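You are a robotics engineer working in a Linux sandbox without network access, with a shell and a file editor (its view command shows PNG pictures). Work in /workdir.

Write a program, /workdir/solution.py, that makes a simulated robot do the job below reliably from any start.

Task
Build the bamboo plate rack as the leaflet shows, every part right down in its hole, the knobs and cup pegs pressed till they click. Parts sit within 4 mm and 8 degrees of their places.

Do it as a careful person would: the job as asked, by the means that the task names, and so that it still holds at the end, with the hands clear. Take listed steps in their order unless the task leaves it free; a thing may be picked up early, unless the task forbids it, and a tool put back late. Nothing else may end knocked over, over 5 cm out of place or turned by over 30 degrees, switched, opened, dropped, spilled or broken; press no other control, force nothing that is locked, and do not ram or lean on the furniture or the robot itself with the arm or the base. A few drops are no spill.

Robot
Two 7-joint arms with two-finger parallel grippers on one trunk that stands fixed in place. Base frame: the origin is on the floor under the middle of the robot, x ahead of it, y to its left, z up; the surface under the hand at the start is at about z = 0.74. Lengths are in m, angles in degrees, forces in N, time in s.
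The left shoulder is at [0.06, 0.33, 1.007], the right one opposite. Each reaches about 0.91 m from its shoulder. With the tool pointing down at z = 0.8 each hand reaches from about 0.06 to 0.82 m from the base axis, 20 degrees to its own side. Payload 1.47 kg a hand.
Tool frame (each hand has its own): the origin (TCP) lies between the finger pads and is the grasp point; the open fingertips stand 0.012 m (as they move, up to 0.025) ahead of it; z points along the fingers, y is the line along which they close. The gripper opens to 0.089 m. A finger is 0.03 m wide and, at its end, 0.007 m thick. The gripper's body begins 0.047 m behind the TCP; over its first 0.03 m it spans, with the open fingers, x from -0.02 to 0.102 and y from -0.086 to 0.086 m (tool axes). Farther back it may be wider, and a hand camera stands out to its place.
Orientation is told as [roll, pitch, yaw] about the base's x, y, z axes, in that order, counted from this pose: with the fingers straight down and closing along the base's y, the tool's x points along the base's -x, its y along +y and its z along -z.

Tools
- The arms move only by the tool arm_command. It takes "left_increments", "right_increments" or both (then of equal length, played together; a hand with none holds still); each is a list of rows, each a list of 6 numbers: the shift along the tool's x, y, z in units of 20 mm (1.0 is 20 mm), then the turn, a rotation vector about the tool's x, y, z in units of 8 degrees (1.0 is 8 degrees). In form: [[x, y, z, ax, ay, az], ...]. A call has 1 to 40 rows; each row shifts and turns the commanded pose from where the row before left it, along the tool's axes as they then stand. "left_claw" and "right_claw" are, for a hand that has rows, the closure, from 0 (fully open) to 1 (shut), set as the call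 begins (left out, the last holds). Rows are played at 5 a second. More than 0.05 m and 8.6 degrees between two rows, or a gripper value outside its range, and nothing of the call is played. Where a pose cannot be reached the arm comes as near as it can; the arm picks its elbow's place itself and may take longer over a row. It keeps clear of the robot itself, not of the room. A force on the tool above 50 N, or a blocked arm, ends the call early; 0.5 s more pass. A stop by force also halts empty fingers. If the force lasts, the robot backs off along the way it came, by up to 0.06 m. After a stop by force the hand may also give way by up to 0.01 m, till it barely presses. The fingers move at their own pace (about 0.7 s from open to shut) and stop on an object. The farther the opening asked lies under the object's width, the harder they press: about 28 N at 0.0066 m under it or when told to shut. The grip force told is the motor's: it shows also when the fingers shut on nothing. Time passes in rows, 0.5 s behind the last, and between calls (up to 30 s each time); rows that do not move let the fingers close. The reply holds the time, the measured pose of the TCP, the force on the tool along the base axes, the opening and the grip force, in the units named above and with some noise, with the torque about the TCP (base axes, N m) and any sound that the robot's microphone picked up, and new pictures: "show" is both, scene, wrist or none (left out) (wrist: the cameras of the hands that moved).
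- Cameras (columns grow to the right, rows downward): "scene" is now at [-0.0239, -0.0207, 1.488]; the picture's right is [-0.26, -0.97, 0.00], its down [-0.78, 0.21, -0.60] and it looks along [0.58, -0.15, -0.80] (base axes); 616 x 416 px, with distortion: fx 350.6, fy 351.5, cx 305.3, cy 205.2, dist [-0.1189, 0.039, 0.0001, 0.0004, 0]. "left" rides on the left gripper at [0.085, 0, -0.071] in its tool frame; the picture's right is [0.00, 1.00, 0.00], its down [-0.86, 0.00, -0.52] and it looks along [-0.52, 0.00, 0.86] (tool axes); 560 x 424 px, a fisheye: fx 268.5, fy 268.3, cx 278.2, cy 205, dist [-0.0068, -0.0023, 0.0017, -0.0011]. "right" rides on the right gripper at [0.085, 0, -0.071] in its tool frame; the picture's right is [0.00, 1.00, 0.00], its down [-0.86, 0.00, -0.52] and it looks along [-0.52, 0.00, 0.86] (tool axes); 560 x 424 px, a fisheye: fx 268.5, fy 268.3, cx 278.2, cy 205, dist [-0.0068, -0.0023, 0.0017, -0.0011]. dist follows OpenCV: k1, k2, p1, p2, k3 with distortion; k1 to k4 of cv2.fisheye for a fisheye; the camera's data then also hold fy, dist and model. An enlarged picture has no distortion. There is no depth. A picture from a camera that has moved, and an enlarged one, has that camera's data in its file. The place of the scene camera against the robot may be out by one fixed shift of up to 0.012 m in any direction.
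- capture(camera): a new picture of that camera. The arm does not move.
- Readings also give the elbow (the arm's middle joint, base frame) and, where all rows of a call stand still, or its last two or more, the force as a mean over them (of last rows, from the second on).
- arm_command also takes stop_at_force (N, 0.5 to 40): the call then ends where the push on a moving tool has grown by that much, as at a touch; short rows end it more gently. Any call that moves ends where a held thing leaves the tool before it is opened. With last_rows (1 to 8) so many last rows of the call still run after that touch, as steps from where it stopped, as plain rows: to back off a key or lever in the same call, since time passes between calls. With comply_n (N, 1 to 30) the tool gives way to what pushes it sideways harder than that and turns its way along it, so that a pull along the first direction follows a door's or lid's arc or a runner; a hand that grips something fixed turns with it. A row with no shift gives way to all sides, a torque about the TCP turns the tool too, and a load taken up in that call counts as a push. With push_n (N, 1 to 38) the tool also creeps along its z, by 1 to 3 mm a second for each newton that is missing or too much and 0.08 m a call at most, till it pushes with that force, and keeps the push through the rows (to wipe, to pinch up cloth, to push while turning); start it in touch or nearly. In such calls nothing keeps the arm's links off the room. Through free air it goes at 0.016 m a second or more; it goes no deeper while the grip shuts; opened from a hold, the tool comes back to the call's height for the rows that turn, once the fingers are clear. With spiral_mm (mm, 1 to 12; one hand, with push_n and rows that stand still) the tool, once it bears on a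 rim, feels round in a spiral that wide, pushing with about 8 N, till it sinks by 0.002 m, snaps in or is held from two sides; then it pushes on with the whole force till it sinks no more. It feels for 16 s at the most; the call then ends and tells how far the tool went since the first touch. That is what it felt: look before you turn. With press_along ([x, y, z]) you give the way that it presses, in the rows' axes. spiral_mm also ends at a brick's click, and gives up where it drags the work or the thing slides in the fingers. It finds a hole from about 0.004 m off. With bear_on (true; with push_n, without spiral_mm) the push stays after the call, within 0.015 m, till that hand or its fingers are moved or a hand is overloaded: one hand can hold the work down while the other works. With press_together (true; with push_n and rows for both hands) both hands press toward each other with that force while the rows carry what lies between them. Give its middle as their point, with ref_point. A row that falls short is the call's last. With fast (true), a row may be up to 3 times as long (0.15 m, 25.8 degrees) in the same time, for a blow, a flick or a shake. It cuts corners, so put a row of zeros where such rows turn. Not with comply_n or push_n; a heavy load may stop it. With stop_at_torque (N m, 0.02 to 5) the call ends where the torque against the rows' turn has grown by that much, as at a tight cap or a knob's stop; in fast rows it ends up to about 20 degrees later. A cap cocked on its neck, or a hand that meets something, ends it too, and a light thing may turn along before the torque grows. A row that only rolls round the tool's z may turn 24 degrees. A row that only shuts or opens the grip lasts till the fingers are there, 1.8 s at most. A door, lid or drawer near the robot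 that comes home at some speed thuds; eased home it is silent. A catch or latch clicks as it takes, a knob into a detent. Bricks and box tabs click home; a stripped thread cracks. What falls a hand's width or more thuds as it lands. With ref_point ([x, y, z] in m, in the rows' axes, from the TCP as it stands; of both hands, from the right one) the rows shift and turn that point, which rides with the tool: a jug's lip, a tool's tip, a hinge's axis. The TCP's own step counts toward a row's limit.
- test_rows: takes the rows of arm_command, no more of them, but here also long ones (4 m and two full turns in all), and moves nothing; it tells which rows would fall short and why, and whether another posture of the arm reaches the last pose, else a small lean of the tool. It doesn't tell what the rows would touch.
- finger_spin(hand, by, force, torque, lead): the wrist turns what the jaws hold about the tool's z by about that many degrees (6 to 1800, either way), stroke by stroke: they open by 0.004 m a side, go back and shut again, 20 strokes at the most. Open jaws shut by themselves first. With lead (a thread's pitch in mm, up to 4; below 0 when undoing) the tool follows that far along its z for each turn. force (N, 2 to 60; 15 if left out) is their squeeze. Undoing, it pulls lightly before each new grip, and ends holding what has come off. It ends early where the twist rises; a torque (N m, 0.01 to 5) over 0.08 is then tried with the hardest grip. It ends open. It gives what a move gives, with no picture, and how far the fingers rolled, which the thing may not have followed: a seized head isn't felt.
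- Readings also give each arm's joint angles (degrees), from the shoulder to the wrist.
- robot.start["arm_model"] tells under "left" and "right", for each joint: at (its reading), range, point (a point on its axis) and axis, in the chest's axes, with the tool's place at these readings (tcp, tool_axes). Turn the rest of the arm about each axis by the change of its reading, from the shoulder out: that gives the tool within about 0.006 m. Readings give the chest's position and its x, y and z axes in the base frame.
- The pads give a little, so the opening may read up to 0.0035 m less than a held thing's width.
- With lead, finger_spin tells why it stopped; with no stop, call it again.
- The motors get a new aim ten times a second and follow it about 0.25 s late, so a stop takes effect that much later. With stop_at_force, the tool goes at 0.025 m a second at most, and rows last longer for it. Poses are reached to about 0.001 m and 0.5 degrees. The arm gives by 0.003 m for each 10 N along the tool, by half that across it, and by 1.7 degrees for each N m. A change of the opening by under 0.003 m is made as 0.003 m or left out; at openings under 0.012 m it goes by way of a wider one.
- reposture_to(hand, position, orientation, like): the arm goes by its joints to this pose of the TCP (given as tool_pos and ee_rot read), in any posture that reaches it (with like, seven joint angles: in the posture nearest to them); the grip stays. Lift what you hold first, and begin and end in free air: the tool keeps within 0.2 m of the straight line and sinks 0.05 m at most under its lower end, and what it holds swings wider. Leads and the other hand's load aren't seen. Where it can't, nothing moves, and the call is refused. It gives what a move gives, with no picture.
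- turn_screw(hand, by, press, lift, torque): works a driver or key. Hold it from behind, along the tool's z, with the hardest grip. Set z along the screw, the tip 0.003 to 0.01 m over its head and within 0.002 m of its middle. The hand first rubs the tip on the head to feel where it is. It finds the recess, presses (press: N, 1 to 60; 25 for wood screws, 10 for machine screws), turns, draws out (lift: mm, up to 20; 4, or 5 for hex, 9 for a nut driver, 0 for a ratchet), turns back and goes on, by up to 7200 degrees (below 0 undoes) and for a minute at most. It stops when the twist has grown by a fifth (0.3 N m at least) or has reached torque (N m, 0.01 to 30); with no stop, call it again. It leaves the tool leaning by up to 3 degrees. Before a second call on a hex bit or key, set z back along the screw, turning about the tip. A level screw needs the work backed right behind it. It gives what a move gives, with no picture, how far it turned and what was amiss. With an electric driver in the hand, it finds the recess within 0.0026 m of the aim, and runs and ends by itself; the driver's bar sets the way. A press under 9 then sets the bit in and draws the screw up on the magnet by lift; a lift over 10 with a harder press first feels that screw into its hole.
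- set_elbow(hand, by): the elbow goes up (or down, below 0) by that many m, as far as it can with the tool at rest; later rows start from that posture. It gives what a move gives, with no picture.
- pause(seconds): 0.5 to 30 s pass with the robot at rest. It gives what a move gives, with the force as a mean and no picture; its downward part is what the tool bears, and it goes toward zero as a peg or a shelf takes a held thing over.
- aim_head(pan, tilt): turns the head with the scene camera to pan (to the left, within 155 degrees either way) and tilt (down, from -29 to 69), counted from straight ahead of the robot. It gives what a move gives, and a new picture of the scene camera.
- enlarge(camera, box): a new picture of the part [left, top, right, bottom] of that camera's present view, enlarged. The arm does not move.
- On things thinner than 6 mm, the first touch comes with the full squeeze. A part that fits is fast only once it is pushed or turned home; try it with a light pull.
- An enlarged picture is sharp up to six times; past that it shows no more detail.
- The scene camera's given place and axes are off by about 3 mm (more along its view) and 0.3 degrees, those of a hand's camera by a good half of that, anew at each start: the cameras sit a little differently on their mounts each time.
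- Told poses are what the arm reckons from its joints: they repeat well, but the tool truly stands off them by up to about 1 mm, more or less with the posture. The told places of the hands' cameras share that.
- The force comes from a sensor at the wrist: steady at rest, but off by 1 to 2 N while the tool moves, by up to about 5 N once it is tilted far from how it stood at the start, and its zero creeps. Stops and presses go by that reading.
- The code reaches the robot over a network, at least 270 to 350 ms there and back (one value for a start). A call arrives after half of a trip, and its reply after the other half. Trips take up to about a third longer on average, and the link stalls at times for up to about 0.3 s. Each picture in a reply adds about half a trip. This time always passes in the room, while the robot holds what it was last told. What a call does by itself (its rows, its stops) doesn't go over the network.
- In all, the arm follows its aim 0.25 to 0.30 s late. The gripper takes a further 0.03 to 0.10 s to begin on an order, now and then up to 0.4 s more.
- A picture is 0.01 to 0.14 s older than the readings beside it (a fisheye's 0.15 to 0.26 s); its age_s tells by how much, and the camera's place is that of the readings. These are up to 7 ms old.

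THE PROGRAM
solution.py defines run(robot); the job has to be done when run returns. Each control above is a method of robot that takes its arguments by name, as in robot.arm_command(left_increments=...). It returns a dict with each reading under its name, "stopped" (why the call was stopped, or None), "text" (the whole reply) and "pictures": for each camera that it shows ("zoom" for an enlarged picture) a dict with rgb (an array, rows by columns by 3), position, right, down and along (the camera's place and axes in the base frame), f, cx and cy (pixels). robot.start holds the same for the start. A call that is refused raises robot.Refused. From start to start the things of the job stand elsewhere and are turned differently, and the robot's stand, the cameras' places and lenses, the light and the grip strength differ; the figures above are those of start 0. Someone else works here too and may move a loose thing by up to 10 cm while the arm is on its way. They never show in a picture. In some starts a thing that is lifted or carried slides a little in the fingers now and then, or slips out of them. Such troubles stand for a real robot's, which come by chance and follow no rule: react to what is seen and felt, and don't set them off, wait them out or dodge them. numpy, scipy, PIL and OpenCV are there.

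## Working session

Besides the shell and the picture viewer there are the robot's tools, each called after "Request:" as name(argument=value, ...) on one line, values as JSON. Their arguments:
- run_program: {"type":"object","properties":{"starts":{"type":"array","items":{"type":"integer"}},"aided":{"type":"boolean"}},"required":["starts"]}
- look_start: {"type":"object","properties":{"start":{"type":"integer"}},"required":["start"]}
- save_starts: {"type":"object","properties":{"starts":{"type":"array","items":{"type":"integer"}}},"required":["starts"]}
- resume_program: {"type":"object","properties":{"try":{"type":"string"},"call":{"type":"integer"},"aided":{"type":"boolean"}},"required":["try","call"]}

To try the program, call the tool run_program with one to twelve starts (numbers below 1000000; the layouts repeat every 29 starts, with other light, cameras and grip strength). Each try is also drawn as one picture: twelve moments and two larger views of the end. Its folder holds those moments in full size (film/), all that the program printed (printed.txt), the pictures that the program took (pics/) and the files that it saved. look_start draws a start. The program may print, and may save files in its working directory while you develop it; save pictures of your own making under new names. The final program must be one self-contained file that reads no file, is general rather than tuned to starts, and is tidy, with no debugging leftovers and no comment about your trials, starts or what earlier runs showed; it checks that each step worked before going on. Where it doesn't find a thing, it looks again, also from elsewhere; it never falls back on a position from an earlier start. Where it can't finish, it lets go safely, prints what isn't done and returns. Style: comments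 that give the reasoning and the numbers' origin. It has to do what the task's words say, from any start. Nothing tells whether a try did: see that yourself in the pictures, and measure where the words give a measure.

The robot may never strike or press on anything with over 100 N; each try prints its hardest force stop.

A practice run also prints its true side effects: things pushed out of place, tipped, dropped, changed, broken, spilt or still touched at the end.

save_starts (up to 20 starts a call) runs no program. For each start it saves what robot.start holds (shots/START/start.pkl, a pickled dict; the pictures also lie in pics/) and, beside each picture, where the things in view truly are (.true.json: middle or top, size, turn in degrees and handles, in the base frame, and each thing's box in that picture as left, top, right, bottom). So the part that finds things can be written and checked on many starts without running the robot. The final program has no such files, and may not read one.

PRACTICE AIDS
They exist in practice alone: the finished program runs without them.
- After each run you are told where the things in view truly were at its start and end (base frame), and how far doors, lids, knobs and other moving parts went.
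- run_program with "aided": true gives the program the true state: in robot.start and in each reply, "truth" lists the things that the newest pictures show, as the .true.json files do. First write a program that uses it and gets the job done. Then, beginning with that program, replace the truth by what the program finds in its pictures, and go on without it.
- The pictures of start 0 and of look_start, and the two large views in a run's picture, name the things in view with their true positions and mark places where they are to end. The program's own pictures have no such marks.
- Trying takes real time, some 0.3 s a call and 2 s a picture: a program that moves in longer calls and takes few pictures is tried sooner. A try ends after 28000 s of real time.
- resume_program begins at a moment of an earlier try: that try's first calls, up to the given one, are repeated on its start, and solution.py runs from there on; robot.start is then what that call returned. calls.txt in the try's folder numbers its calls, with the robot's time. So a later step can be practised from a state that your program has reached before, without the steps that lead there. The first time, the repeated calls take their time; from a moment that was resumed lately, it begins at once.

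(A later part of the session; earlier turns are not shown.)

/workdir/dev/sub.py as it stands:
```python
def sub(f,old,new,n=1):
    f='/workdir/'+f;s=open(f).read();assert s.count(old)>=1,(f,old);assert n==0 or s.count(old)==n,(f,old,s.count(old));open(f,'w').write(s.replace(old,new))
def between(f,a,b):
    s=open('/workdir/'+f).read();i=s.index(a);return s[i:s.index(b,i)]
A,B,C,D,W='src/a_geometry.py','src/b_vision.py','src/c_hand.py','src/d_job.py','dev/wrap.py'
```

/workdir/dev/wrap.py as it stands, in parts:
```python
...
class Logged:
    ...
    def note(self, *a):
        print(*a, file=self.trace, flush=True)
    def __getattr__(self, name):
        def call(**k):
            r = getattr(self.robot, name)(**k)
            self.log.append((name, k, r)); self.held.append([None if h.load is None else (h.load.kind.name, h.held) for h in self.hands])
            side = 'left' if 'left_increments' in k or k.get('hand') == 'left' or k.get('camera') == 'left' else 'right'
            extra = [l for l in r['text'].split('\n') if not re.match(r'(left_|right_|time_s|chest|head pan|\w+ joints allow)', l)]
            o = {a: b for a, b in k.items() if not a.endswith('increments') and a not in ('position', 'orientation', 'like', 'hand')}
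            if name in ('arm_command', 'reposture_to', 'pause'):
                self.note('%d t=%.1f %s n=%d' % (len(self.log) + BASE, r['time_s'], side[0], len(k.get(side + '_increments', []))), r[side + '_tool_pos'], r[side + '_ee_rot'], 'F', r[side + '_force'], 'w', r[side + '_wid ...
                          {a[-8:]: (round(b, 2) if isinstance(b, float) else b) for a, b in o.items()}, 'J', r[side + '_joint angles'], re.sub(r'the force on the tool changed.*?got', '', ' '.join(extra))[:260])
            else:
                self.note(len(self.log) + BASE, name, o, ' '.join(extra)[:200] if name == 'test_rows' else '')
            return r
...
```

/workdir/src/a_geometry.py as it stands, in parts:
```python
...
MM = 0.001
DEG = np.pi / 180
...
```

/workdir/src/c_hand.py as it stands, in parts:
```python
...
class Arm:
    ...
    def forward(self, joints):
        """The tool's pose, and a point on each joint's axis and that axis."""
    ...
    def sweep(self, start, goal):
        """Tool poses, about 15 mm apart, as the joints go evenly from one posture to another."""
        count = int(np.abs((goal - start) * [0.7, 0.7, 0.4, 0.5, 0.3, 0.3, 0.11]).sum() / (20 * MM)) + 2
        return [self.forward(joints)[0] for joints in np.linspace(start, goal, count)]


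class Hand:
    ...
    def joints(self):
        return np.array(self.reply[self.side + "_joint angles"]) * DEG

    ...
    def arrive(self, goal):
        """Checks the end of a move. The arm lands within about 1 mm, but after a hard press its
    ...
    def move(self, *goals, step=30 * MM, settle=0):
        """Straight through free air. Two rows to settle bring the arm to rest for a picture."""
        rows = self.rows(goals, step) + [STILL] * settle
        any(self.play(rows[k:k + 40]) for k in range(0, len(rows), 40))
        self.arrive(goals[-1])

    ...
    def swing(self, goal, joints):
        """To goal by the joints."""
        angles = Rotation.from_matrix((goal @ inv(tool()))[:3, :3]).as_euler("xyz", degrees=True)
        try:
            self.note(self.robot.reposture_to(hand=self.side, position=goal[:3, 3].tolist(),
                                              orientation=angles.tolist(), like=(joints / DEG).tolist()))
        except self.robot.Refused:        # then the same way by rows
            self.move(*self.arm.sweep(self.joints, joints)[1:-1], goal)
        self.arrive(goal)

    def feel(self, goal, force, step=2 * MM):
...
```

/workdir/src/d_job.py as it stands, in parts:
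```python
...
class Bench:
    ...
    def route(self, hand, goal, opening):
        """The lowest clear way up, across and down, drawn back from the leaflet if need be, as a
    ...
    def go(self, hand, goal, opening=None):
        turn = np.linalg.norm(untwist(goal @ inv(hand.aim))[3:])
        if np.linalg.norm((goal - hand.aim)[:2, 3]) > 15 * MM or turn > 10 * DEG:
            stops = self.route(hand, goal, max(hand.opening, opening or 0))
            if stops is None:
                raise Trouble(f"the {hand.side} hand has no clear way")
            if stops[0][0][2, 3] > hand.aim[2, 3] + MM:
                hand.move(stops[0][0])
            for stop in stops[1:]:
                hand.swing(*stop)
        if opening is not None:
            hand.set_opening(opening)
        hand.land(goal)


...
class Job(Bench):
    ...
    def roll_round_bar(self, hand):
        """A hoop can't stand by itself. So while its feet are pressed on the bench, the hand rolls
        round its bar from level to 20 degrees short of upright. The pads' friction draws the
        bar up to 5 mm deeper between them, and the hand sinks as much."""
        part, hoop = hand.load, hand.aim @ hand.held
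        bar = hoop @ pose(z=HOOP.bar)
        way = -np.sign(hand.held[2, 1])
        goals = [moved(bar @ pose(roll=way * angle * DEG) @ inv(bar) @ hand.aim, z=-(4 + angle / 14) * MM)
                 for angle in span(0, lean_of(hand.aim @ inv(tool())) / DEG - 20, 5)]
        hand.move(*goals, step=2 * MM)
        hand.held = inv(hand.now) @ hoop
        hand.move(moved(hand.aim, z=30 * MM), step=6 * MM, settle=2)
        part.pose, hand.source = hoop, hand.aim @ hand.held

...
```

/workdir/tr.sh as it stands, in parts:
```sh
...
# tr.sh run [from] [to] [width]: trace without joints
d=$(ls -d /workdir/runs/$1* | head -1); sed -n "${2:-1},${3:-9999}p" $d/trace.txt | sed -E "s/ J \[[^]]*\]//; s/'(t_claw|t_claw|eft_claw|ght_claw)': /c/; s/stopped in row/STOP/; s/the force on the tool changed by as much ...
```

Request:
run_program(starts=[3,4,6,8,10,11,13], aided=true)

```text
start 3: the program ran to its end; ended at 2072 s after 882 calls; force stops 0; side effects: none; picture: runs/031_start3/film.png
truly, at the start (base frame, m): plate rack frame middle [0.55, -0.032, 0.758], turned -94.0 degrees; plate hoop middle [0.547, 0.294, 0.791], turned -8.0 degrees; plate hoop middle [0.586, 0.289, 0.791], turned -8.0 degrees; plate hoop middle [0.626, 0.283, 0.791], turned -8.0 degrees; plate hoop middle [0.666, 0.278, 0.791], turned -8.0 degrees; plate hoop middle [0.705, 0.272, 0.791], turned -8.0 degrees; plate hoop middle [0.745, 0.267, 0.791], turned -8.0 degrees; plate hoop middle [0.784, 0.261, 0.791], turned -8.0 degrees; cup rail middle [0.401, 0.01, 0.748], turned -94.0 degrees; rack post middle [0.65, -0.307, 0.813], turned -98.0 degrees; rack post middle [0.642, -0.367, 0.813], turned -98.0 degrees; spoon pot middle [0.438, -0.375, 0.782], turned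 -98.0 degrees; post knob middle [0.435, -0.243, 0.751], turned -22.0 degrees; post knob middle [0.408, -0.311, 0.751], turned -146.0 degrees; cup peg middle [0.591, -0.299, 0.787], turned -98.0 degrees; cup peg middle [0.583, -0.359, 0.787], turned -98.0 degrees
truly, at the end (base frame, m): plate rack frame middle [0.545, -0.032, 0.758], turned -94.0 degrees; plate hoop middle [0.52, -0.169, 0.78], turned -53.0 degrees; plate hoop middle [0.513, -0.064, 0.807], turned 86.0 degrees; plate hoop middle [0.515, -0.027, 0.807], turned -94.0 degrees; plate hoop middle [0.554, 0.018, 0.767], turned -89.0 degrees; plate hoop middle [0.52, 0.044, 0.807], turned 86.0 degrees; plate hoop middle [0.523, 0.08, 0.807], turned -94.0 degrees; plate hoop middle [0.525, 0.116, 0.807], turned -94.0 degrees; cup rail middle [0.617, -0.037, 0.876], turned -94.0 degrees; rack post middle [0.607, -0.186, 0.825], turned -151.0 degrees; rack post middle [0.627, 0.113, 0.825], turned -160.0 degrees; spoon pot middle [0.441, -0.374, 0.782], turned -98.0 degrees; post knob middle [0.627, 0.113, 0.895], turned -57.0 degrees; post knob middle [0.581, -0.139, 0.761], turned -176.0 degrees; cup peg middle [0.615, -0.068, 0.911], turned -92.0 degrees; cup peg middle [0.611, -0.13, 0.911], turned -92.0 degrees
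  lost: the fallen knob can't be found
  lost: no hand reaches the fallen cup peg
  lost: the fallen hoop can't be found
  lost: no hand reaches the fallen hoop
Stopped: the rack isn't where it was.
Not fitted: pot
fpost90 fpost90 fpost0 OK0 fknob91 fknob123 f? f? f? f? LOST4 f peg89 f peg88 f peg88 f peg88 LOST5 f? f? f? f? LOST9 fhoop71 fhoop72 fhoop71 fhoop72 LOST12 sphoop4/19s againhoop slidhoop[-3,-1,-1] sphoop16/20s pushhoop againpot sppot6/13s againpot sppot2/19s againpot slidpot[-3,0,0] againpot sppot2/19s againpot sppot2/19s againpot againpot sppot7/8s againpot sppot1/15s againpot againpot sppot3/19s againpot slidpot[1,0,3] sppot2/19s againpot slidpot[-2,0,-5] t=2071

start 4: the program ran to its end; ended at 1595 s after 724 calls; force stops 0; side effects: none; picture: runs/031_start4/film.png
truly, at the start (base frame, m): plate rack frame middle [0.526, -0.104, 0.758], turned -83.0 degrees; plate hoop middle [0.383, 0.195, 0.791], turned -6.0 degrees; plate hoop middle [0.423, 0.191, 0.791], turned -6.0 degrees; plate hoop middle [0.463, 0.186, 0.791], turned -6.0 degrees; plate hoop middle [0.503, 0.182, 0.791], turned -6.0 degrees; plate hoop middle [0.542, 0.178, 0.791], turned -6.0 degrees; plate hoop middle [0.582, 0.174, 0.791], turned -6.0 degrees; plate hoop middle [0.622, 0.17, 0.791], turned -6.0 degrees; cup rail middle [0.365, -0.13, 0.748], turned -90.0 degrees; rack post middle [0.624, -0.397, 0.813], turned -104.0 degrees; rack post middle [0.609, -0.455, 0.813], turned -104.0 degrees; spoon pot middle [0.361, -0.393, 0.782], turned 90.0 degrees; post knob middle [0.428, -0.322, 0.751], turned 179.0 degrees; post knob middle [0.422, -0.482, 0.751], turned 68.0 degrees; cup peg middle [0.566, -0.382, 0.787], turned -104.0 degrees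; cup peg middle [0.551, -0.44, 0.787], turned -104.0 degrees
truly, at the end (base frame, m): plate rack frame middle [0.526, -0.104, 0.758], turned -83.0 degrees; plate hoop middle [0.504, -0.177, 0.807], turned -83.0 degrees; plate hoop middle [0.5, -0.141, 0.807], turned -83.0 degrees; plate hoop middle [0.495, -0.106, 0.807], turned -83.0 degrees; plate hoop middle [0.492, -0.07, 0.807], turned -83.0 degrees; plate hoop middle [0.487, -0.034, 0.807], turned -83.0 degrees; plate hoop middle [0.479, 0.037, 0.807], turned 97.0 degrees; plate hoop middle [0.483, 0.0, 0.807], turned 97.0 degrees; cup rail middle [0.597, -0.096, 0.876], turned -83.0 degrees; rack post middle [0.615, -0.245, 0.825], turned -84.0 degrees; rack post middle [0.579, 0.053, 0.825], turned -69.0 degrees; spoon pot middle [0.47, -0.357, 0.783], turned 39.0 degrees; post knob middle [0.615, -0.245, 0.895], turned -129.0 degrees; post knob middle [0.643, -0.277, 0.751], turned -98.0 degrees; cup peg middle [0.601, -0.127, 0.911], turned -159.0 degrees; cup peg middle [0.608, -0.188, 0.911], turned -99.0 degrees
  lost: the fallen knob can't be found
  lost: no hand reaches the fallen cup peg
  lost: the fallen pot can't be found
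The rack is built.
f? f? f? f? LOST3 f peg89 f peg89 f peg90 f peg88 LOST6 fhoop112 fhoop112 fhoop90 OK11 fhoop90 OK15 f? f? f? f? LOST16 t=1595

start 6: the program ran to its end; ended at 1548 s after 702 calls; force stops 0; side effects: none; picture: runs/031_start6/film.png
truly, at the start (base frame, m): plate rack frame middle [0.541, -0.033, 0.758], turned -96.0 degrees; plate hoop middle [0.447, 0.271, 0.791], turned 0.0 degrees; plate hoop middle [0.487, 0.271, 0.791], turned 0.0 degrees; plate hoop middle [0.527, 0.271, 0.791], turned 0.0 degrees; plate hoop middle [0.567, 0.271, 0.791], turned 0.0 degrees; plate hoop middle [0.607, 0.271, 0.791], turned 0.0 degrees; plate hoop middle [0.647, 0.272, 0.791], turned 0.0 degrees; plate hoop middle [0.687, 0.272, 0.791], turned 0.0 degrees; cup rail middle [0.344, -0.035, 0.748], turned -91.0 degrees; rack post middle [0.605, -0.259, 0.813], turned -86.0 degrees; rack post middle [0.61, -0.319, 0.813], turned -86.0 degrees; spoon pot middle [0.537, -0.427, 0.782], turned -68.0 degrees; post knob middle [0.404, -0.199, 0.751], turned 178.0 degrees; post knob middle [0.375, -0.348, 0.751], turned -8.0 degrees; cup peg middle [0.545, -0.263, 0.787], turned -86.0 degrees; cup peg middle [0.55, -0.323, 0.787], turned -86.0 degrees
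truly, at the end (base frame, m): plate rack frame middle [0.541, -0.033, 0.758], turned -96.0 degrees; plate hoop middle [0.504, -0.099, 0.807], turned -96.0 degrees; plate hoop middle [0.507, -0.064, 0.807], turned -96.0 degrees; plate hoop middle [0.511, -0.028, 0.807], turned 84.0 degrees; plate hoop middle [0.515, 0.007, 0.807], turned -96.0 degrees; plate hoop middle [0.519, 0.044, 0.807], turned -96.0 degrees; plate hoop middle [0.523, 0.078, 0.807], turned -96.0 degrees; plate hoop middle [0.527, 0.115, 0.807], turned -96.0 degrees; cup rail middle [0.612, -0.042, 0.876], turned -96.0 degrees; rack post middle [0.629, 0.107, 0.825], turned -62.0 degrees; rack post middle [0.596, -0.191, 0.825], turned -132.0 degrees; spoon pot middle [0.498, -0.158, 0.802], turned -29.0 degrees; post knob middle [0.381, 0.09, 0.751], turned 123.0 degrees; post knob middle [0.629, 0.107, 0.895], turned 158.0 degrees; cup peg middle [0.602, -0.134, 0.911], turned -98.0 degrees; cup peg middle [0.609, -0.073, 0.911], turned 23.0 degrees
  lost: the knob doesn't go in
  lost: no hand reaches the fallen cup peg
The rack is built.
fpost0 OK0 fknob92 fknob3 againknob spknob-0/19s againknob spknob1/19s againknob againknob spknob0/19s againknob spknob-0/19s againknob againknob spknob0/19s againknob spknob0/19s againknob againknob spknob-0/19s againknob spknob-0/19s LOST4 f peg90 f peg89 f peg90 f peg89 LOST5 fhoop90 fhoop91 OK9 fhoop65 OK12 t=1548

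start 8: the program ran to its end; ended at 1723 s after 743 calls; force stops 0; side effects: none; picture: runs/031_start8/film.png
truly, at the start (base frame, m): plate rack frame middle [0.502, -0.004, 0.758], turned -86.0 degrees; plate hoop middle [0.478, 0.251, 0.791], turned -1.0 degrees; plate hoop middle [0.518, 0.25, 0.791], turned -1.0 degrees; plate hoop middle [0.558, 0.249, 0.791], turned -1.0 degrees; plate hoop middle [0.598, 0.248, 0.791], turned -1.0 degrees; plate hoop middle [0.638, 0.247, 0.791], turned -1.0 degrees; plate hoop middle [0.678, 0.246, 0.791], turned -1.0 degrees; plate hoop middle [0.718, 0.245, 0.791], turned -1.0 degrees; cup rail middle [0.361, -0.043, 0.748], turned -88.0 degrees; rack post middle [0.573, -0.289, 0.813], turned -85.0 degrees; rack post middle [0.578, -0.349, 0.813], turned -85.0 degrees; spoon pot middle [0.49, -0.477, 0.782], turned 9.0 degrees; post knob middle [0.356, -0.291, 0.751], turned 178.0 degrees; post knob middle [0.382, -0.377, 0.751], turned -70.0 degrees; cup peg middle [0.513, -0.295, 0.787], turned -85.0 degrees; cup peg middle [0.518, -0.354, 0.787], turned -85.0 degrees
truly, at the end (base frame, m): plate rack frame middle [0.502, -0.004, 0.758], turned -86.0 degrees; plate hoop middle [0.477, -0.076, 0.807], turned 94.0 degrees; plate hoop middle [0.474, -0.04, 0.807], turned -86.0 degrees; plate hoop middle [0.553, 0.179, 0.775], turned -96.0 degrees; plate hoop middle [0.469, 0.032, 0.807], turned 94.0 degrees; plate hoop middle [0.467, 0.068, 0.807], turned -86.0 degrees; plate hoop middle [0.465, 0.103, 0.807], turned -86.0 degrees; plate hoop middle [0.581, 0.206, 0.768], turned -9.0 degrees; cup rail middle [0.573, 0.0, 0.876], turned -86.0 degrees; rack post middle [0.564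, 0.15, 0.825], turned 34.0 degrees; rack post middle [0.584, -0.149, 0.825], turned 3.0 degrees; spoon pot middle [0.48, -0.133, 0.802], turned -45.0 degrees; post knob middle [0.584, -0.149, 0.895], turned 137.0 degrees; post knob middle [0.564, 0.15, 0.895], turned 62.0 degrees; cup peg middle [0.58, -0.093, 0.911], turned 34.0 degrees; cup peg middle [0.576, -0.031, 0.911], turned 33.0 degrees
  lost: no hand reaches the fallen hoop
  lost: no hand reaches the fallen hoop
The rack is built.
fknob108 fknob86 fknob97 fknob0 fknob0 OK3 f peg90 f peg89 f peg89 f peg88 f peg0 OK6 fhoop101 fhoop101 fhoop101 fhoop101 fhoop101 LOST11 sphoop15/4s fhoop89 fhoop90 fhoop90 fhoop91 fhoop90 LOST15 fpot0 againpot sppot11/8s OK16 t=1723

start 10: the program ran to its end; ended at 1736 s after 749 calls; force stops 0; side effects: none; picture: runs/031_start10/film.png
truly, at the start (base frame, m): plate rack frame middle [0.575, 0.015, 0.758], turned -87.0 degrees; plate hoop middle [0.482, 0.302, 0.791], turned 9.0 degrees; plate hoop middle [0.522, 0.308, 0.791], turned 9.0 degrees; plate hoop middle [0.562, 0.314, 0.791], turned 9.0 degrees; plate hoop middle [0.601, 0.32, 0.791], turned 9.0 degrees; plate hoop middle [0.641, 0.326, 0.791], turned 9.0 degrees; plate hoop middle [0.68, 0.332, 0.791], turned 9.0 degrees; plate hoop middle [0.72, 0.339, 0.791], turned 9.0 degrees; cup rail middle [0.406, 0.034, 0.748], turned -84.0 degrees; rack post middle [0.65, -0.205, 0.813], turned -90.0 degrees; rack post middle [0.65, -0.265, 0.813], turned -90.0 degrees; spoon pot middle [0.433, -0.354, 0.782], turned -40.0 degrees; post knob middle [0.398, -0.191, 0.751], turned 70.0 degrees; post knob middle [0.433, -0.257, 0.751], turned 14.0 degrees; cup peg middle [0.59,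 -0.205, 0.787], turned -90.0 degrees; cup peg middle [0.59, -0.265, 0.787], turned -90.0 degrees
truly, at the end (base frame, m): plate rack frame middle [0.575, 0.015, 0.758], turned -87.0 degrees; plate hoop middle [0.424, 0.205, 0.787], turned 78.0 degrees; plate hoop middle [0.547, -0.021, 0.807], turned 93.0 degrees; plate hoop middle [0.545, 0.013, 0.807], turned -87.0 degrees; plate hoop middle [0.543, 0.051, 0.807], turned -87.0 degrees; plate hoop middle [0.541, 0.087, 0.807], turned -87.0 degrees; plate hoop middle [0.539, 0.123, 0.807], turned -87.0 degrees; plate hoop middle [0.536, 0.159, 0.807], turned -87.0 degrees; cup rail middle [0.646, 0.018, 0.876], turned -87.0 degrees; rack post middle [0.654, -0.131, 0.825], turned -83.0 degrees; rack post middle [0.638, 0.168, 0.825], turned 17.0 degrees; spoon pot middle [0.552, -0.114, 0.802], turned -82.0 degrees; post knob middle [0.638, 0.168, 0.895], turned -174.0 degrees; post knob middle [0.654, -0.131, 0.895], turned -59.0 degrees; cup peg middle [0.645, 0.049, 0.911], turned -83.0 degrees; cup peg middle [0.641, 0.111, 0.911], turned -83.0 degrees
  lost: the right hand has no clear way
The rack is built.
fpost0 OK0 fknob88 fknob91 fknob0 OK4 f peg70 f peg0 OK5 f? fhoop107 fhoop113 fhoop118 fhoop90 againhoop LOST9 fhoop90 fhoop90 slidhoop[-1,1,-4] pushhoop OK12 t=1736

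start 11: the program crashed; ended at 1147 s after 511 calls; force stops 0; side effects: none; picture: runs/031_start11/film.png
truly, at the start (base frame, m): plate rack frame middle [0.537, -0.017, 0.758], turned -93.0 degrees; plate hoop middle [0.394, 0.259, 0.791], turned 8.0 degrees; plate hoop middle [0.433, 0.265, 0.791], turned 8.0 degrees; plate hoop middle [0.473, 0.271, 0.791], turned 8.0 degrees; plate hoop middle [0.512, 0.277, 0.791], turned 8.0 degrees; plate hoop middle [0.552, 0.282, 0.791], turned 8.0 degrees; plate hoop middle [0.592, 0.288, 0.791], turned 8.0 degrees; plate hoop middle [0.631, 0.294, 0.791], turned 8.0 degrees; cup rail middle [0.361, 0.022, 0.748], turned -73.0 degrees; rack post middle [0.557, -0.266, 0.813], turned -72.0 degrees; rack post middle [0.576, -0.323, 0.813], turned -72.0 degrees; spoon pot middle [0.344, -0.311, 0.782], turned 107.0 degrees; post knob middle [0.334, -0.203, 0.751], turned -49.0 degrees; post knob middle [0.415, -0.43, 0.751], turned 71.0 degrees; cup peg middle [0.5, -0.284, 0.787], turned -72.0 degrees; cup peg middle [0.518, -0.342, 0.787], turned -72.0 degrees
truly, at the end (base frame, m): plate rack frame middle [0.537, -0.017, 0.758], turned -93.0 degrees; plate hoop middle [0.504, -0.085, 0.807], turned 87.0 degrees; plate hoop middle [0.506, -0.049, 0.807], turned -93.0 degrees; plate hoop middle [0.356, 0.113, 0.744], turned -164.0 degrees; plate hoop middle [0.512, 0.277, 0.791], turned 8.0 degrees; plate hoop middle [0.552, 0.282, 0.791], turned 8.0 degrees; plate hoop middle [0.591, 0.288, 0.791], turned 8.0 degrees; plate hoop middle [0.631, 0.294, 0.791], turned 8.0 degrees; cup rail middle [0.609, -0.022, 0.876], turned -94.0 degrees; rack post middle [0.618, 0.128, 0.825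], turned -34.0 degrees; rack post middle [0.6, -0.171, 0.825], turned -124.0 degrees; spoon pot middle [0.344, -0.311, 0.782], turned 107.0 degrees; post knob middle [0.618, 0.128, 0.895], turned 55.0 degrees; post knob middle [0.6, -0.171, 0.895], turned -21.0 degrees; cup peg middle [0.615, 0.07, 0.911], turned 41.0 degrees; cup peg middle [0.611, 0.009, 0.911], turned 41.0 degrees
  lost: the right arm can't reach its goal
Stopped: the right arm can't reach its goal.
The hands aren't clear: the right arm can't reach its goal.
Not fitted: hoop, hoop, hoop, hoop, pot
Traceback (most recent call last):
  File "solution.py", line 1989, in run
    print(' '.join(stats), 't=%.0f' % R.log[-1][2]['time_s'])
                                      ~~~~~~~~~~~~^^^^^^^^^^
KeyError: 'time_s'

start 13: the program ran to its end; ended at 492 s after 224 calls; force stops 0; side effects: none; picture: runs/031_start13/film.png
truly, at the start (base frame, m): plate rack frame middle [0.59, -0.026, 0.758], turned -98.0 degrees; plate hoop middle [0.454, 0.23, 0.791], turned 12.0 degrees; plate hoop middle [0.493, 0.238, 0.791], turned 12.0 degrees; plate hoop middle [0.532, 0.246, 0.791], turned 12.0 degrees; plate hoop middle [0.572, 0.254, 0.791], turned 12.0 degrees; plate hoop middle [0.611, 0.262, 0.791], turned 12.0 degrees; plate hoop middle [0.65, 0.27, 0.791], turned 12.0 degrees; plate hoop middle [0.689, 0.279, 0.791], turned 12.0 degrees; cup rail middle [0.435, -0.047, 0.748], turned -93.0 degrees; rack post middle [0.655, -0.266, 0.813], turned -93.0 degrees; rack post middle [0.653, -0.326, 0.813], turned -93.0 degrees; spoon pot middle [0.479, -0.48, 0.782], turned -135.0 degrees; post knob middle [0.403, -0.259, 0.751], turned 38.0 degrees; post knob middle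 [0.48, -0.409, 0.751], turned -132.0 degrees; cup peg middle [0.595, -0.264, 0.787], turned -93.0 degrees; cup peg middle [0.593, -0.324, 0.787], turned -93.0 degrees
truly, at the end (base frame, m): plate rack frame middle [0.59, -0.026, 0.758], turned -98.0 degrees; plate hoop middle [0.454, 0.23, 0.791], turned 12.0 degrees; plate hoop middle [0.493, 0.238, 0.791], turned 12.0 degrees; plate hoop middle [0.532, 0.246, 0.791], turned 12.0 degrees; plate hoop middle [0.572, 0.254, 0.791], turned 12.0 degrees; plate hoop middle [0.611, 0.262, 0.791], turned 12.0 degrees; plate hoop middle [0.65, 0.27, 0.791], turned 12.0 degrees; plate hoop middle [0.689, 0.279, 0.791], turned 12.0 degrees; cup rail middle [0.63, -0.018, 0.762], turned -98.0 degrees; rack post middle [0.642, -0.183, 0.825], turned -4.0 degrees; rack post middle [0.681, 0.114, 0.825], turned -81.0 degrees; spoon pot middle [0.479, -0.48, 0.782], turned -135.0 degrees; post knob middle [0.403, -0.259, 0.751], turned 38.0 degrees; post knob middle [0.48, -0.409, 0.751], turned -132.0 degrees; cup peg middle [0.595, -0.264, 0.787], turned -93.0 degrees; cup peg middle [0.593, -0.324, 0.787], turned -93.0 degrees
Stopped: the fallen cup rail can't be found.
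Not fitted: cup rail, knob, knob, cup peg, cup peg, cup peg, cup peg, hoop, hoop, hoop, hoop, hoop, hoop, hoop, pot
fpost0 OK1 frail141 f? f? f? f? t=492
```

```bash
cd /workdir; f=runs/031_start11/trace.txt; n=$(grep -n -m1 "can't reach" $f | cut -d: -f1); sed -n "$((n-16)),$((n+6))p" $f | grep -v -E "enlarge|capture" | sed -E "s/'(t_claw|t_claw|eft_claw|ght_claw)': /c/; s/\{|\}|'//g; s/, /,/g; s/F \[[^]]*\]//" | cut -c1-360; echo; f=runs/031_start10/trace.txt; n=$(grep -n -m1 "no clear way" $f | cut -d: -f1); sed -n "$((n-24)),$((n))p" $f | grep -v -E "enlarge|capture" | sed -E "s/'(t_claw|t_claw|eft_claw|ght_claw)': /c/; s/\{|\}|'//g; s/, /,/g; s/F \[[^]]*\]//" | cut -c1-170
```

```text
474 t=1069.4 r n=13 [0.4268,-0.016,0.7954] [39.6,-0.1,-35.0]  w 0.0267 0.1 at_force: 3,c0.71 J [36.2,14.5,6.5,134.0,137.5,9.7,121.4] 
475 t=1071.3 r n=3 [0.4268,-0.0159,0.7956] [39.7,-0.1,-35.0]  w 0.0092 22.2 c1.0 J [36.2,14.4,6.5,134.0,137.5,9.8,121.3] 
476 t=1072.8 r n=3 [0.4266,-0.0165,0.8108] [39.6,-0.1,-35.0]  w 0.0083 21.8 c1.0 J [34.6,12.0,8.9,134.7,132.9,8.0,126.6] 
477 t=1074.7 r n=3 [0.4257,-0.0168,0.8878] [39.6,-0.2,-35.1]  w 0.0083 21.4 c1.0 J [29.6,-1.6,17.4,142.4,92.5,5.3,171.6] 
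      miss [0.81 -1.12 -0.74 | 0.04 -0.13 -0.09]
478 t=1084.0 r n=40 [0.3721,0.0688,0.889] [-24.7,-13.4,135.4]  w 0.0083 21.5 c1.0 J [31.6,1.4,20.7,139.0,33.6,15.8,69.1] 
479 t=1092.9 r n=40 [0.334,0.0757,0.8624] [18.0,1.1,-67.4]  w 0.0083 22.1 c1.0 J [32.8,5.0,24.9,135.3,-25.8,27.0,-33.4] 
480 t=1101.8 r n=40 [0.3705,0.0934,0.8841] [-46.8,-7.6,92.9]  w 0.0083 21.5 c1.0 J [35.9,8.7,28.1,131.9,-82.7,40.1,-139.1] 
481 t=1103.2 r n=3 [0.3733,0.0984,0.8887] [-49.9,0.2,101.6]  w 0.0083 21.9 c1.0 J [36.4,8.9,28.2,131.8,-86.9,41.0,-147.3] 
482 t=1104.9 r n=3 [0.373,0.0975,0.8674] [-49.9,0.2,101.5]  w 0.0083 21.5 c1.0 J [36.9,12.0,27.8,131.6,-90.9,42.0,-143.2] 
      miss [0.96 -0.37 -0.82 | -0.10 0.05 -0.22]
483 t=1108.6 r n=18 [0.3728,0.0976,0.8442] [-49.9,0.2,101.5]  w 0.0083 21.7 at_force: 3,c1.0 J [37.6,15.7,27.3,131.2,-94.9,43.3,-139.0] stopped in row 14 (right hand): 
484 t=1111.1 r n=8 [0.3792,0.1013,0.8474] [-20.3,-0.1,101.7]  w 0.0079 21.9 c1.0 J [-10.0,46.2,78.0,119.7,-76.4,61.4,-175.3] 
      miss [-1.54 0.93 -3.85 | 0.30 -0.20 -0.25]
485 t=1113.4 r n=7 [0.3813,0.0997,0.874] [-20.3,0.0,101.5]  w 0.0079 22.0 c1.0 J [-13.6,60.4,90.4,118.4,-84.1,77.7,-175.1] 
486 t=1115.3 r n=6 [0.3815,0.0987,0.9018] [-20.0,-0.2,100.5]  w 0.0079 22.2 c1.0 J [-13.4,66.8,97.4,116.7,-86.1,87.2,-175.4] right hand out of reach,approached as far as the arm can: row 2 (row 2: joint 7 at its end (1 is at the shoulder); short by 0.03 m and 1.0 degrees)
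!!!! TROUBLE the right arm cant reach its goal
488 t=1116.9 r n=6 [0.3819,0.0979,0.9111] [-20.0,-0.2,100.0]  w 0.0079 21.4 c1.0 J [-13.0,70.2,100.2,116.1,-87.7,91.5,-175.3] right hand out of reach,approached as far as the arm can: row 1 (row 1: joint 7 at its end (1 is at the shoulder); short by 0.02 m and 1.0 degrees)
!!!! TROUBLE the right arm cant reach its goal
490 t=1118.5 r n=7 [0.3844,0.0959,0.9193] [-20.0,-0.2,99.4]  w 0.0079 21.9 c1.0 J [-13.4,68.5,100.5,115.5,-86.2,91.2,-175.5] right hand out of reach,approached as far as the arm can: row 1 (row 1: joint 7 at its end (1 is at the shoulder); short by 0.019 m and 1.0 degrees)
!!!! TROUBLE the right arm cant reach its goal

512 t=1191.2 r n=0 [0.3856,-0.1164,1.0197] [-0.1,0.1,-86.8]  w 0.0888 0.0  J [31.3,-17.1,1.7,125.7,0.7,71.4,-60.6] 
513 t=1192.7 r n=3 [0.3856,-0.1164,1.0197] [-0.1,0.1,-86.7]  w 0.0888 0.1 c0.0 J [31.3,-17.1,1.7,125.7,0.7,71.4,-60.7] 
515 t=1196.0 r n=0 [0.3857,-0.1165,1.0197] [-0.1,0.0,-176.9]  w 0.0888 0.1  J [32.0,-17.2,1.0,125.8,0.4,71.3,29.8] 
516 t=1197.5 r n=3 [0.3857,-0.1164,1.0197] [-0.1,0.0,-176.8]  w 0.0888 0.0 c0.0 J [32.0,-17.2,1.0,125.8,0.4,71.3,29.7] 
   fallen 1 [0.4193,-0.0934,0.7443] lean 90 c[83,83,82] s0.95
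   truth [(plate hoop,[0.42,-0.093,0.744],90)]
   righting right cost -0.5 lean at take 0 stop [0.423 0.206 0.74 ] 0
518 t=1225.2 r n=0 [0.4171,-0.0508,0.7972] [0.1,0.0,3.5]  w 0.0888 0.0  J [33.8,13.2,4.1,132.0,-1.5,34.8,-144.4] 
519 t=1227.0 r n=3 [0.417,-0.0508,0.797] [0.1,0.0,3.4]  w 0.0264 0.0 c0.71 J [33.8,13.2,4.1,132.0,-1.5,34.8,-144.3] 
520 t=1228.1 r n=1 [0.417,-0.0515,0.7888] [0.1,0.0,3.4]  w 0.0264 0.1 c0.71 J [33.7,14.3,4.1,132.2,-1.7,33.6,-144.3] 
521 t=1231.8 r n=13 [0.4171,-0.0508,0.7649] [0.1,0.0,3.4]  w 0.0264 0.1 at_force: 3,c0.71 J [33.8,17.8,4.1,132.4,-2.4,29.9,-143.6] stopped in row 13 (right hand): 
522 t=1233.7 r n=3 [0.417,-0.0509,0.765] [0.1,0.1,3.4]  w 0.0079 27.9 c1.0 J [33.7,17.8,4.1,132.3,-2.4,29.9,-143.7] 
523 t=1235.2 r n=3 [0.4165,-0.051,0.7797] [0.1,0.0,3.4]  w 0.0079 27.4 c1.0 J [33.4,15.5,4.5,132.4,-2.1,32.1,-143.9] 
524 t=1237.3 r n=4 [0.4162,-0.052,0.8749] [0.1,0.1,3.4]  w 0.0079 28.2 c1.0 J [32.2,3.7,5.8,128.9,-0.4,47.5,-145.1] 
525 t=1246.6 r n=40 [0.3081,0.0728,0.8469] [-47.7,-2.7,-141.5]  w 0.0079 27.4 c1.0 J [32.3,15.2,8.3,127.6,59.0,56.5,-39.7] 
526 t=1255.4 r n=40 [0.3614,0.1817,0.8774] [79.3,-48.5,13.8]  w 0.0079 28.1 c1.0 J [28.8,27.3,14.9,125.9,118.3,62.3,61.6] 
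527 t=1259.3 r n=15 [0.4193,0.1859,0.8761] [90.1,-0.2,-12.2]  w 0.0079 27.8 c1.0 J [23.7,32.8,20.7,124.8,139.6,64.5,96.3] 
528 t=1260.8 r n=3 [0.4195,0.186,0.8538] [90.1,-0.3,-12.2]  w 0.0079 27.7 c1.0 J [23.8,36.5,20.1,123.6,139.1,66.1,94.4] 
529 t=1265.0 r n=18 [0.4192,0.1863,0.8273] [90.2,-0.4,-12.1]  w 0.0079 27.8 at_force: 3,c1.0 J [24.0,41.2,19.5,121.9,138.5,68.0,92.0] stopped in row 17 (right hand): 
530 t=1269.5 r n=16 [0.4223,0.1993,0.8437] [20.4,0.0,-12.0]  w 0.0079 27.9 c1.0 J [34.2,71.6,66.4,45.1,120.7,-67.0,86.4] 
      miss [-0.11 2.45 -5.58 | -0.40 -0.00 0.01]
531 t=1271.8 r n=7 [0.4223,0.199,0.8673] [20.0,-0.1,-11.9]  w 0.0079 27.7 c1.0 J [37.0,71.5,67.3,38.7,121.0,-71.2,83.8] 
!!!! TROUBLE the right hand has no clear way
```

```bash
cd /workdir; python3 - <<'E'
exec(open('/workdir/dev/sub.py').read())
sub(C,'''        except self.robot.Refused:        # then the same way by rows
            self.move(*self.arm.sweep(self.joints, joints)[1:-1], goal)
        self.arrive(goal)
''','''        except self.robot.Refused:        # then the same way in two halves, or a short way by rows
            if np.abs(joints - self.joints).max() > 40 * DEG:
                half = (joints + self.joints) / 2
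                self.swing(self.arm.forward(half)[0], half)
                self.swing(goal, joints)
            else:
                self.move(*self.arm.sweep(self.joints, joints)[1:-1], goal)
        self.arrive(goal)

    def raise_elbow(self):
        """Brings the elbow back up where rows have let it wander aside."""
        if abs(self.joints[2]) > 25 * DEG:
            self.note(self.robot.set_elbow(hand=self.side, by=0.3))
''')
sub(D,'''            stops = self.route(hand, goal, max(hand.opening, opening or 0))
''','''            hand.raise_elbow()
            stops = self.route(hand, goal, max(hand.opening, opening or 0))
''')
sub(D,'''        hand.move(*goals, step=2 * MM)
''','''        for k in range(0, len(goals), 4):
            hand.move(*goals[k:k + 4], step=2 * MM)
            hand.raise_elbow()
''')
sub(W,"if name in ('arm_command', 'reposture_to', 'pause'):","if name in ('arm_command', 'reposture_to', 'pause', 'set_elbow'):")
sub(W,"'t=%.0f' % R.log[-1][2]['time_s']","'t=%.0f' % max(h.reply['time_s'] for h in R.hands)")
E
for s in 3 4 13; do echo == $s; grep -E "====|TROUBLE|fallen|truth" runs/031_start$s/trace.txt | awk '/====/{h=$0;next}{if(h)print h;h="";print}' | cut -c1-110 | awk '/fallen [0-9]/{printf "%s",$0;next}{print}' | sed -E "s/   +/ /g" | head -48; done
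```

```text
== 3
==== step 0 post call 36
!!!! TROUBLE the post has slipped out of the fingers
 fallen 17 [0.6921, -0.1269, 0.7506] lean 90 c[72, 73, 68] s0.83 truth [('rack post', [0.686, -0.151, 0.749], 90)]
 fallen 0 [0.6855, -0.1497, 0.7496] lean 90 c[83, 83, 81] s0.98 truth [('rack post', [0.686, -0.151, 0.749], 90)]
 fallen 1 [0.4879, 0.1986, 0.807] lean 0 c[76, 77, 78] s0.99 truth [('rack post', [0.488, 0.198, 0.807], 0)]
==== step 4 knob call 187
!!!! TROUBLE the knob has slipped out of the fingers
 fallen 5 [0.5855, -0.142, 0.7644] lean 91 c[64, 65, 38] s0.67 truth [('post knob', [0.585, -0.139, 0.761], 103)]
!!!! TROUBLE no hand reaches the fallen knob
 fallen 19 [0.5846, -0.1386, 0.764] lean 123 c[57, 63, 31] s0.66 truth [('post knob', [0.585, -0.139, 0.761], 103)]
!!!! TROUBLE no hand reaches the fallen knob
 fallen 18 [0.5855, -0.1406, 0.7646] lean 94 c[59, 62, 38] s0.63 truth [('post knob', [0.585, -0.139, 0.761], 103)]
 fallen 17 [0.5787, -0.1371, 0.7719] lean 58 c[67, 50, 55] s0.47 truth [('post knob', [0.585, -0.139, 0.761], 103)]
 fallen 3 [0.5798, -0.138, 0.7706] lean 92 c[66, 37, 54] s0.53 truth [('post knob', [0.585, -0.139, 0.761], 103)]
 fallen 11 [0.5594, -0.7741, 0.7526] lean 87 c[52, 45, 42] s0.46 truth [('cup peg', [0.583, -0.359, 0.787], 0)]
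!!!! TROUBLE the fallen knob can't be found
==== step 5 cup peg call 321
!!!! TROUBLE the cup peg has slipped out of the fingers
 fallen 6 [0.5757, -0.0794, 0.758] lean 89 c[72, 75, 76] s0.91 truth [('plate rack frame', [0.55, -0.032, 0.758], 0)]
!!!! TROUBLE no hand reaches the fallen cup peg
 fallen 5 [0.5755, -0.0796, 0.7582] lean 88 c[71, 76, 76] s0.89 truth [('plate rack frame', [0.55, -0.032, 0.758], 0)]
!!!! TROUBLE no hand reaches the fallen cup peg
 fallen 18 [0.5755, -0.0795, 0.7579] lean 88 c[72, 76, 76] s0.95 truth [('plate rack frame', [0.55, -0.032, 0.758], 0)]
!!!! TROUBLE no hand reaches the fallen cup peg
 fallen 4 [0.5757, -0.0794, 0.7572] lean 88 c[71, 77, 77] s0.91 truth [('plate rack frame', [0.55, -0.032, 0.758], 0)]
!!!! TROUBLE no hand reaches the fallen cup peg
==== step 9 hoop call 453
!!!! TROUBLE the hoop has slipped out of the fingers
 fallen 11 [0.5343, 0.0767, 0.7755] lean 89 c[59, 73, 54] s0.00 truth [('plate rack frame', [0.55, -0.032, 0.758], 0)]
 fallen 17 [0.5606, -0.5773, 0.756] lean 5 c[23, 49, 36] s0.29 truth [('spoon pot', [0.438, -0.375, 0.782], 0)]
 fallen 18 [0.6105, 0.0663, 0.7596] lean 90 c[67, 72, 64] s0.00 truth [('rack post', [0.633, 0.112, 0.825], 0)]
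 fallen 16 [0.6013, -0.5775, 0.7494] lean 93 c[34, 35, 37] s0.32 truth [('spoon pot', [0.438, -0.375, 0.782], 0)]
!!!! TROUBLE the fallen hoop can't be found
==== step 12 hoop call 613
!!!! TROUBLE the hoop has slipped out of the fingers
 fallen 16 [0.5584, 0.019, 0.7675] lean 71 c[75, 76, 76] s0.93 truth [('plate hoop', [0.559, 0.017, 0.767], 72)]
!!!! TROUBLE no hand reaches the fallen hoop
 fallen 7 [0.5585, 0.0191, 0.7674] lean 72 c[74, 76, 76] s0.94 truth [('plate hoop', [0.559, 0.017, 0.767], 72)]
!!!! TROUBLE no hand reaches the fallen hoop
 fallen 15 [0.5585, 0.0188, 0.7665] lean 71 c[74, 77, 76] s0.94 truth [('plate hoop', [0.559, 0.017, 0.767], 72)]
!!!! TROUBLE no hand reaches the fallen hoop
 fallen 0 [0.5586, 0.019, 0.767] lean 72 c[74, 77, 76] s0.94 truth [('plate hoop', [0.559, 0.017, 0.767], 72)]
!!!! TROUBLE no hand reaches the fallen hoop
==== step 16 pot call 750
!!!! TROUBLE the pot doesn't go in
!!!! TROUBLE the pot doesn't go in
!!!! TROUBLE the pot doesn't go in
!!!! TROUBLE the pot doesn't go in
== 4
==== step 3 knob call 96
!!!! TROUBLE the knob has slipped out of the fingers
 fallen 14 [0.6429, -0.2775, 0.7528] lean 128 c[72, 64, 66] s0.62 truth [('post knob', [0.643, -0.277, 0.751], 138)]
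 fallen 11 [0.505, -0.2236, 0.7734] lean 90 c[58, 46, 47] s0.43 truth [('plate rack frame', [0.526, -0.104, 0.758], 0)]
 fallen 19 [0.2903, 0.1605, 0.732] lean 93 c[45, 29, 25] s0.26 truth [('plate hoop', [0.383, 0.195, 0.791], 0)]
 fallen 2 [0.5039, -0.2244, 0.7738] lean 90 c[53, 42, 49] s0.43 truth [('plate rack frame', [0.526, -0.104, 0.758], 0)]
!!!! TROUBLE the fallen knob can't be found
==== step 6 cup peg call 266
!!!! TROUBLE the cup peg has slipped out of the fingers
 fallen 16 [0.5754, -0.1511, 0.7576] lean 89 c[76, 77, 74] s0.94 truth [('plate rack frame', [0.526, -0.104, 0.758], 0)]
!!!! TROUBLE no hand reaches the fallen cup peg
 fallen 4 [0.5754, -0.1509, 0.7575] lean 89 c[76, 77, 78] s0.96 truth [('plate rack frame', [0.526, -0.104, 0.758], 0)]
!!!! TROUBLE no hand reaches the fallen cup peg
 fallen 4 [0.5754, -0.1509, 0.7576] lean 90 c[76, 78, 77] s0.93 truth [('plate rack frame', [0.526, -0.104, 0.758], 0)]
!!!! TROUBLE no hand reaches the fallen cup peg
 fallen 14 [0.5755, -0.1507, 0.7579] lean 88 c[76, 78, 77] s0.93 truth [('plate rack frame', [0.526, -0.104, 0.758], 0)]
!!!! TROUBLE no hand reaches the fallen cup peg
==== step 11 hoop call 412
!!!! TROUBLE the hoop has slipped out of the fingers
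 fallen 15 [0.415, -0.1403, 0.7653] lean 112 c[78, 79, 78] s0.95 truth [('plate hoop', [0.414, -0.14, 0.764], 112)]
 fallen 17 [0.4152, -0.1404, 0.7652] lean 112 c[78, 78, 78] s0.96 truth [('plate hoop', [0.414, -0.14, 0.764], 112)]
!!!! TROUBLE the hoop has slipped out of the fingers
 fallen 0 [0.402, -0.2731, 0.7447] lean 90 c[82, 82, 82] s0.95 truth [('plate hoop', [0.402, -0.273, 0.744], 90)]
==== step 15 hoop call 555
!!!! TROUBLE the hoop has slipped out of the fingers
 fallen 16 [0.4834, 0.127, 0.7648] lean 90 c[80, 80, 80] s0.96 truth [('plate hoop', [0.483, 0.129, 0.764], 90)]
==== step 16 pot call 606
!!!! TROUBLE the pot has slipped out of the fingers
 fallen 7 [0.4699, -0.3563, 0.7926] lean 99 c[56, 53, 50] s0.39 truth [('spoon pot', [0.47, -0.357, 0.783], 55)]
 fallen 18 [0.4639, -0.3562, 0.7742] lean 123 c[47, 49, 41] s0.47 truth [('spoon pot', [0.47, -0.357, 0.783], 55)]
 fallen 14 [0.4695, -0.3591, 0.7873] lean 115 c[63, 53, 54] s0.51 truth [('spoon pot', [0.47, -0.357, 0.783], 55)]
 fallen 2 [0.4687, -0.357, 0.7842] lean 97 c[61, 45, 43] s0.38 truth [('spoon pot', [0.47, -0.357, 0.783], 55)]
!!!! TROUBLE the fallen pot can't be found
== 13
==== step 1 post call 56
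!!!! TROUBLE the post has slipped out of the fingers
 fallen 16 [0.6515, -0.2427, 0.8273] lean 0 c[78, 80, 80] s0.99 truth [('rack post', [0.652, -0.243, 0.827], 0)]
==== step 2 cup rail call 96
!!!! TROUBLE the cup rail has slipped out of the fingers
 fallen 17 [0.6296, -0.0302, 0.7657] lean 141 c[68, 47, 77] s0.65 truth [('cup rail', [0.63, -0.018, 0.762], 0)]
!!!! TROUBLE no hand reaches the fallen cup rail
 fallen 2 [0.6287, -0.0285, 0.7751] lean 171 c[67, 66, 59] s0.60 truth [('cup rail', [0.63, -0.018, 0.762], 0)]
 fallen 14 [0.336, -0.629, 0.7414] lean 177 c[29, 54, 39] s0.54 truth [('spoon pot', [0.479, -0.48, 0.782], 0)]
 fallen 19 [0.3345, -0.2616, 0.7383] lean 149 c[52, 30, 41] s0.60 truth [('post knob', [0.403, -0.259, 0.751], 0)]
 fallen 14 [0.3359, -0.6411, 0.7321] lean 175 c[30, 54, 37] s0.53 truth [('spoon pot', [0.479, -0.48, 0.782], 0)]
!!!! TROUBLE the fallen cup rail can't be found
```

```bash
cd /workdir; timeout 300 python3 dev/plan.py 031_start8 2>&1 | cut -c5-190 | grep hoop; ls runs/031_start8/fallen* | tr '\n' ' '; python3 - <<'E'
import cv2,glob,numpy as np
a=sorted(glob.glob('/workdir/runs/031_start8/fallen_*.jpg'));b=sorted(glob.glob('/workdir/runs/031_start3/fallen_*.jpg'))
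print([x[-7:-4] for x in b])
ims=[cv2.resize(cv2.imread(f),None,fx=.75,fy=.75) for f in (a[10],a[15],b[-4])]
cv2.imwrite('/workdir/v/a.png',np.vstack(ims))
E
```

```text
start8 10 hoop [ 0.061  0.175 -0.002] lean 101 0 None no hand reaches the fallen hoop 1s
start8 15 hoop [ 0.093  0.203 -0.007] lean 89 21 [ 0.  0. 15.] no hand reaches the fallen hoop 2s
runs/031_start8/fallen_119.jpg runs/031_start8/fallen_140.jpg runs/031_start8/fallen_161.jpg runs/031_start8/fallen_182.jpg runs/031_start8/fallen_195.jpg runs/031_start8/fallen_306.jpg runs/031_start8/fallen_323.jpg runs/031_start8/fallen_342.jpg runs/031_start8/fallen_363.jpg runs/031_start8/fallen_385.jpg runs/031_start8/fallen_526.jpg runs/031_start8/fallen_535.jpg runs/031_start8/fallen_545.jpg runs/031_start8/fallen_555.jpg runs/031_start8/fallen_565.jpg runs/031_start8/fallen_652.jpg runs/031_start8/fallen_661.jpg runs/031_start8/fallen_671.jpg runs/031_start8/fallen_681.jpg runs/031_start8/fallen_691.jpg runs/031_start8/fallen_714.jpg ['062', '073', '097', '209', '219', '229', '254', '279', '304', '343', '353', '363', '373', '479', '504', '529', '554', '636', '646', '656', '666']
```

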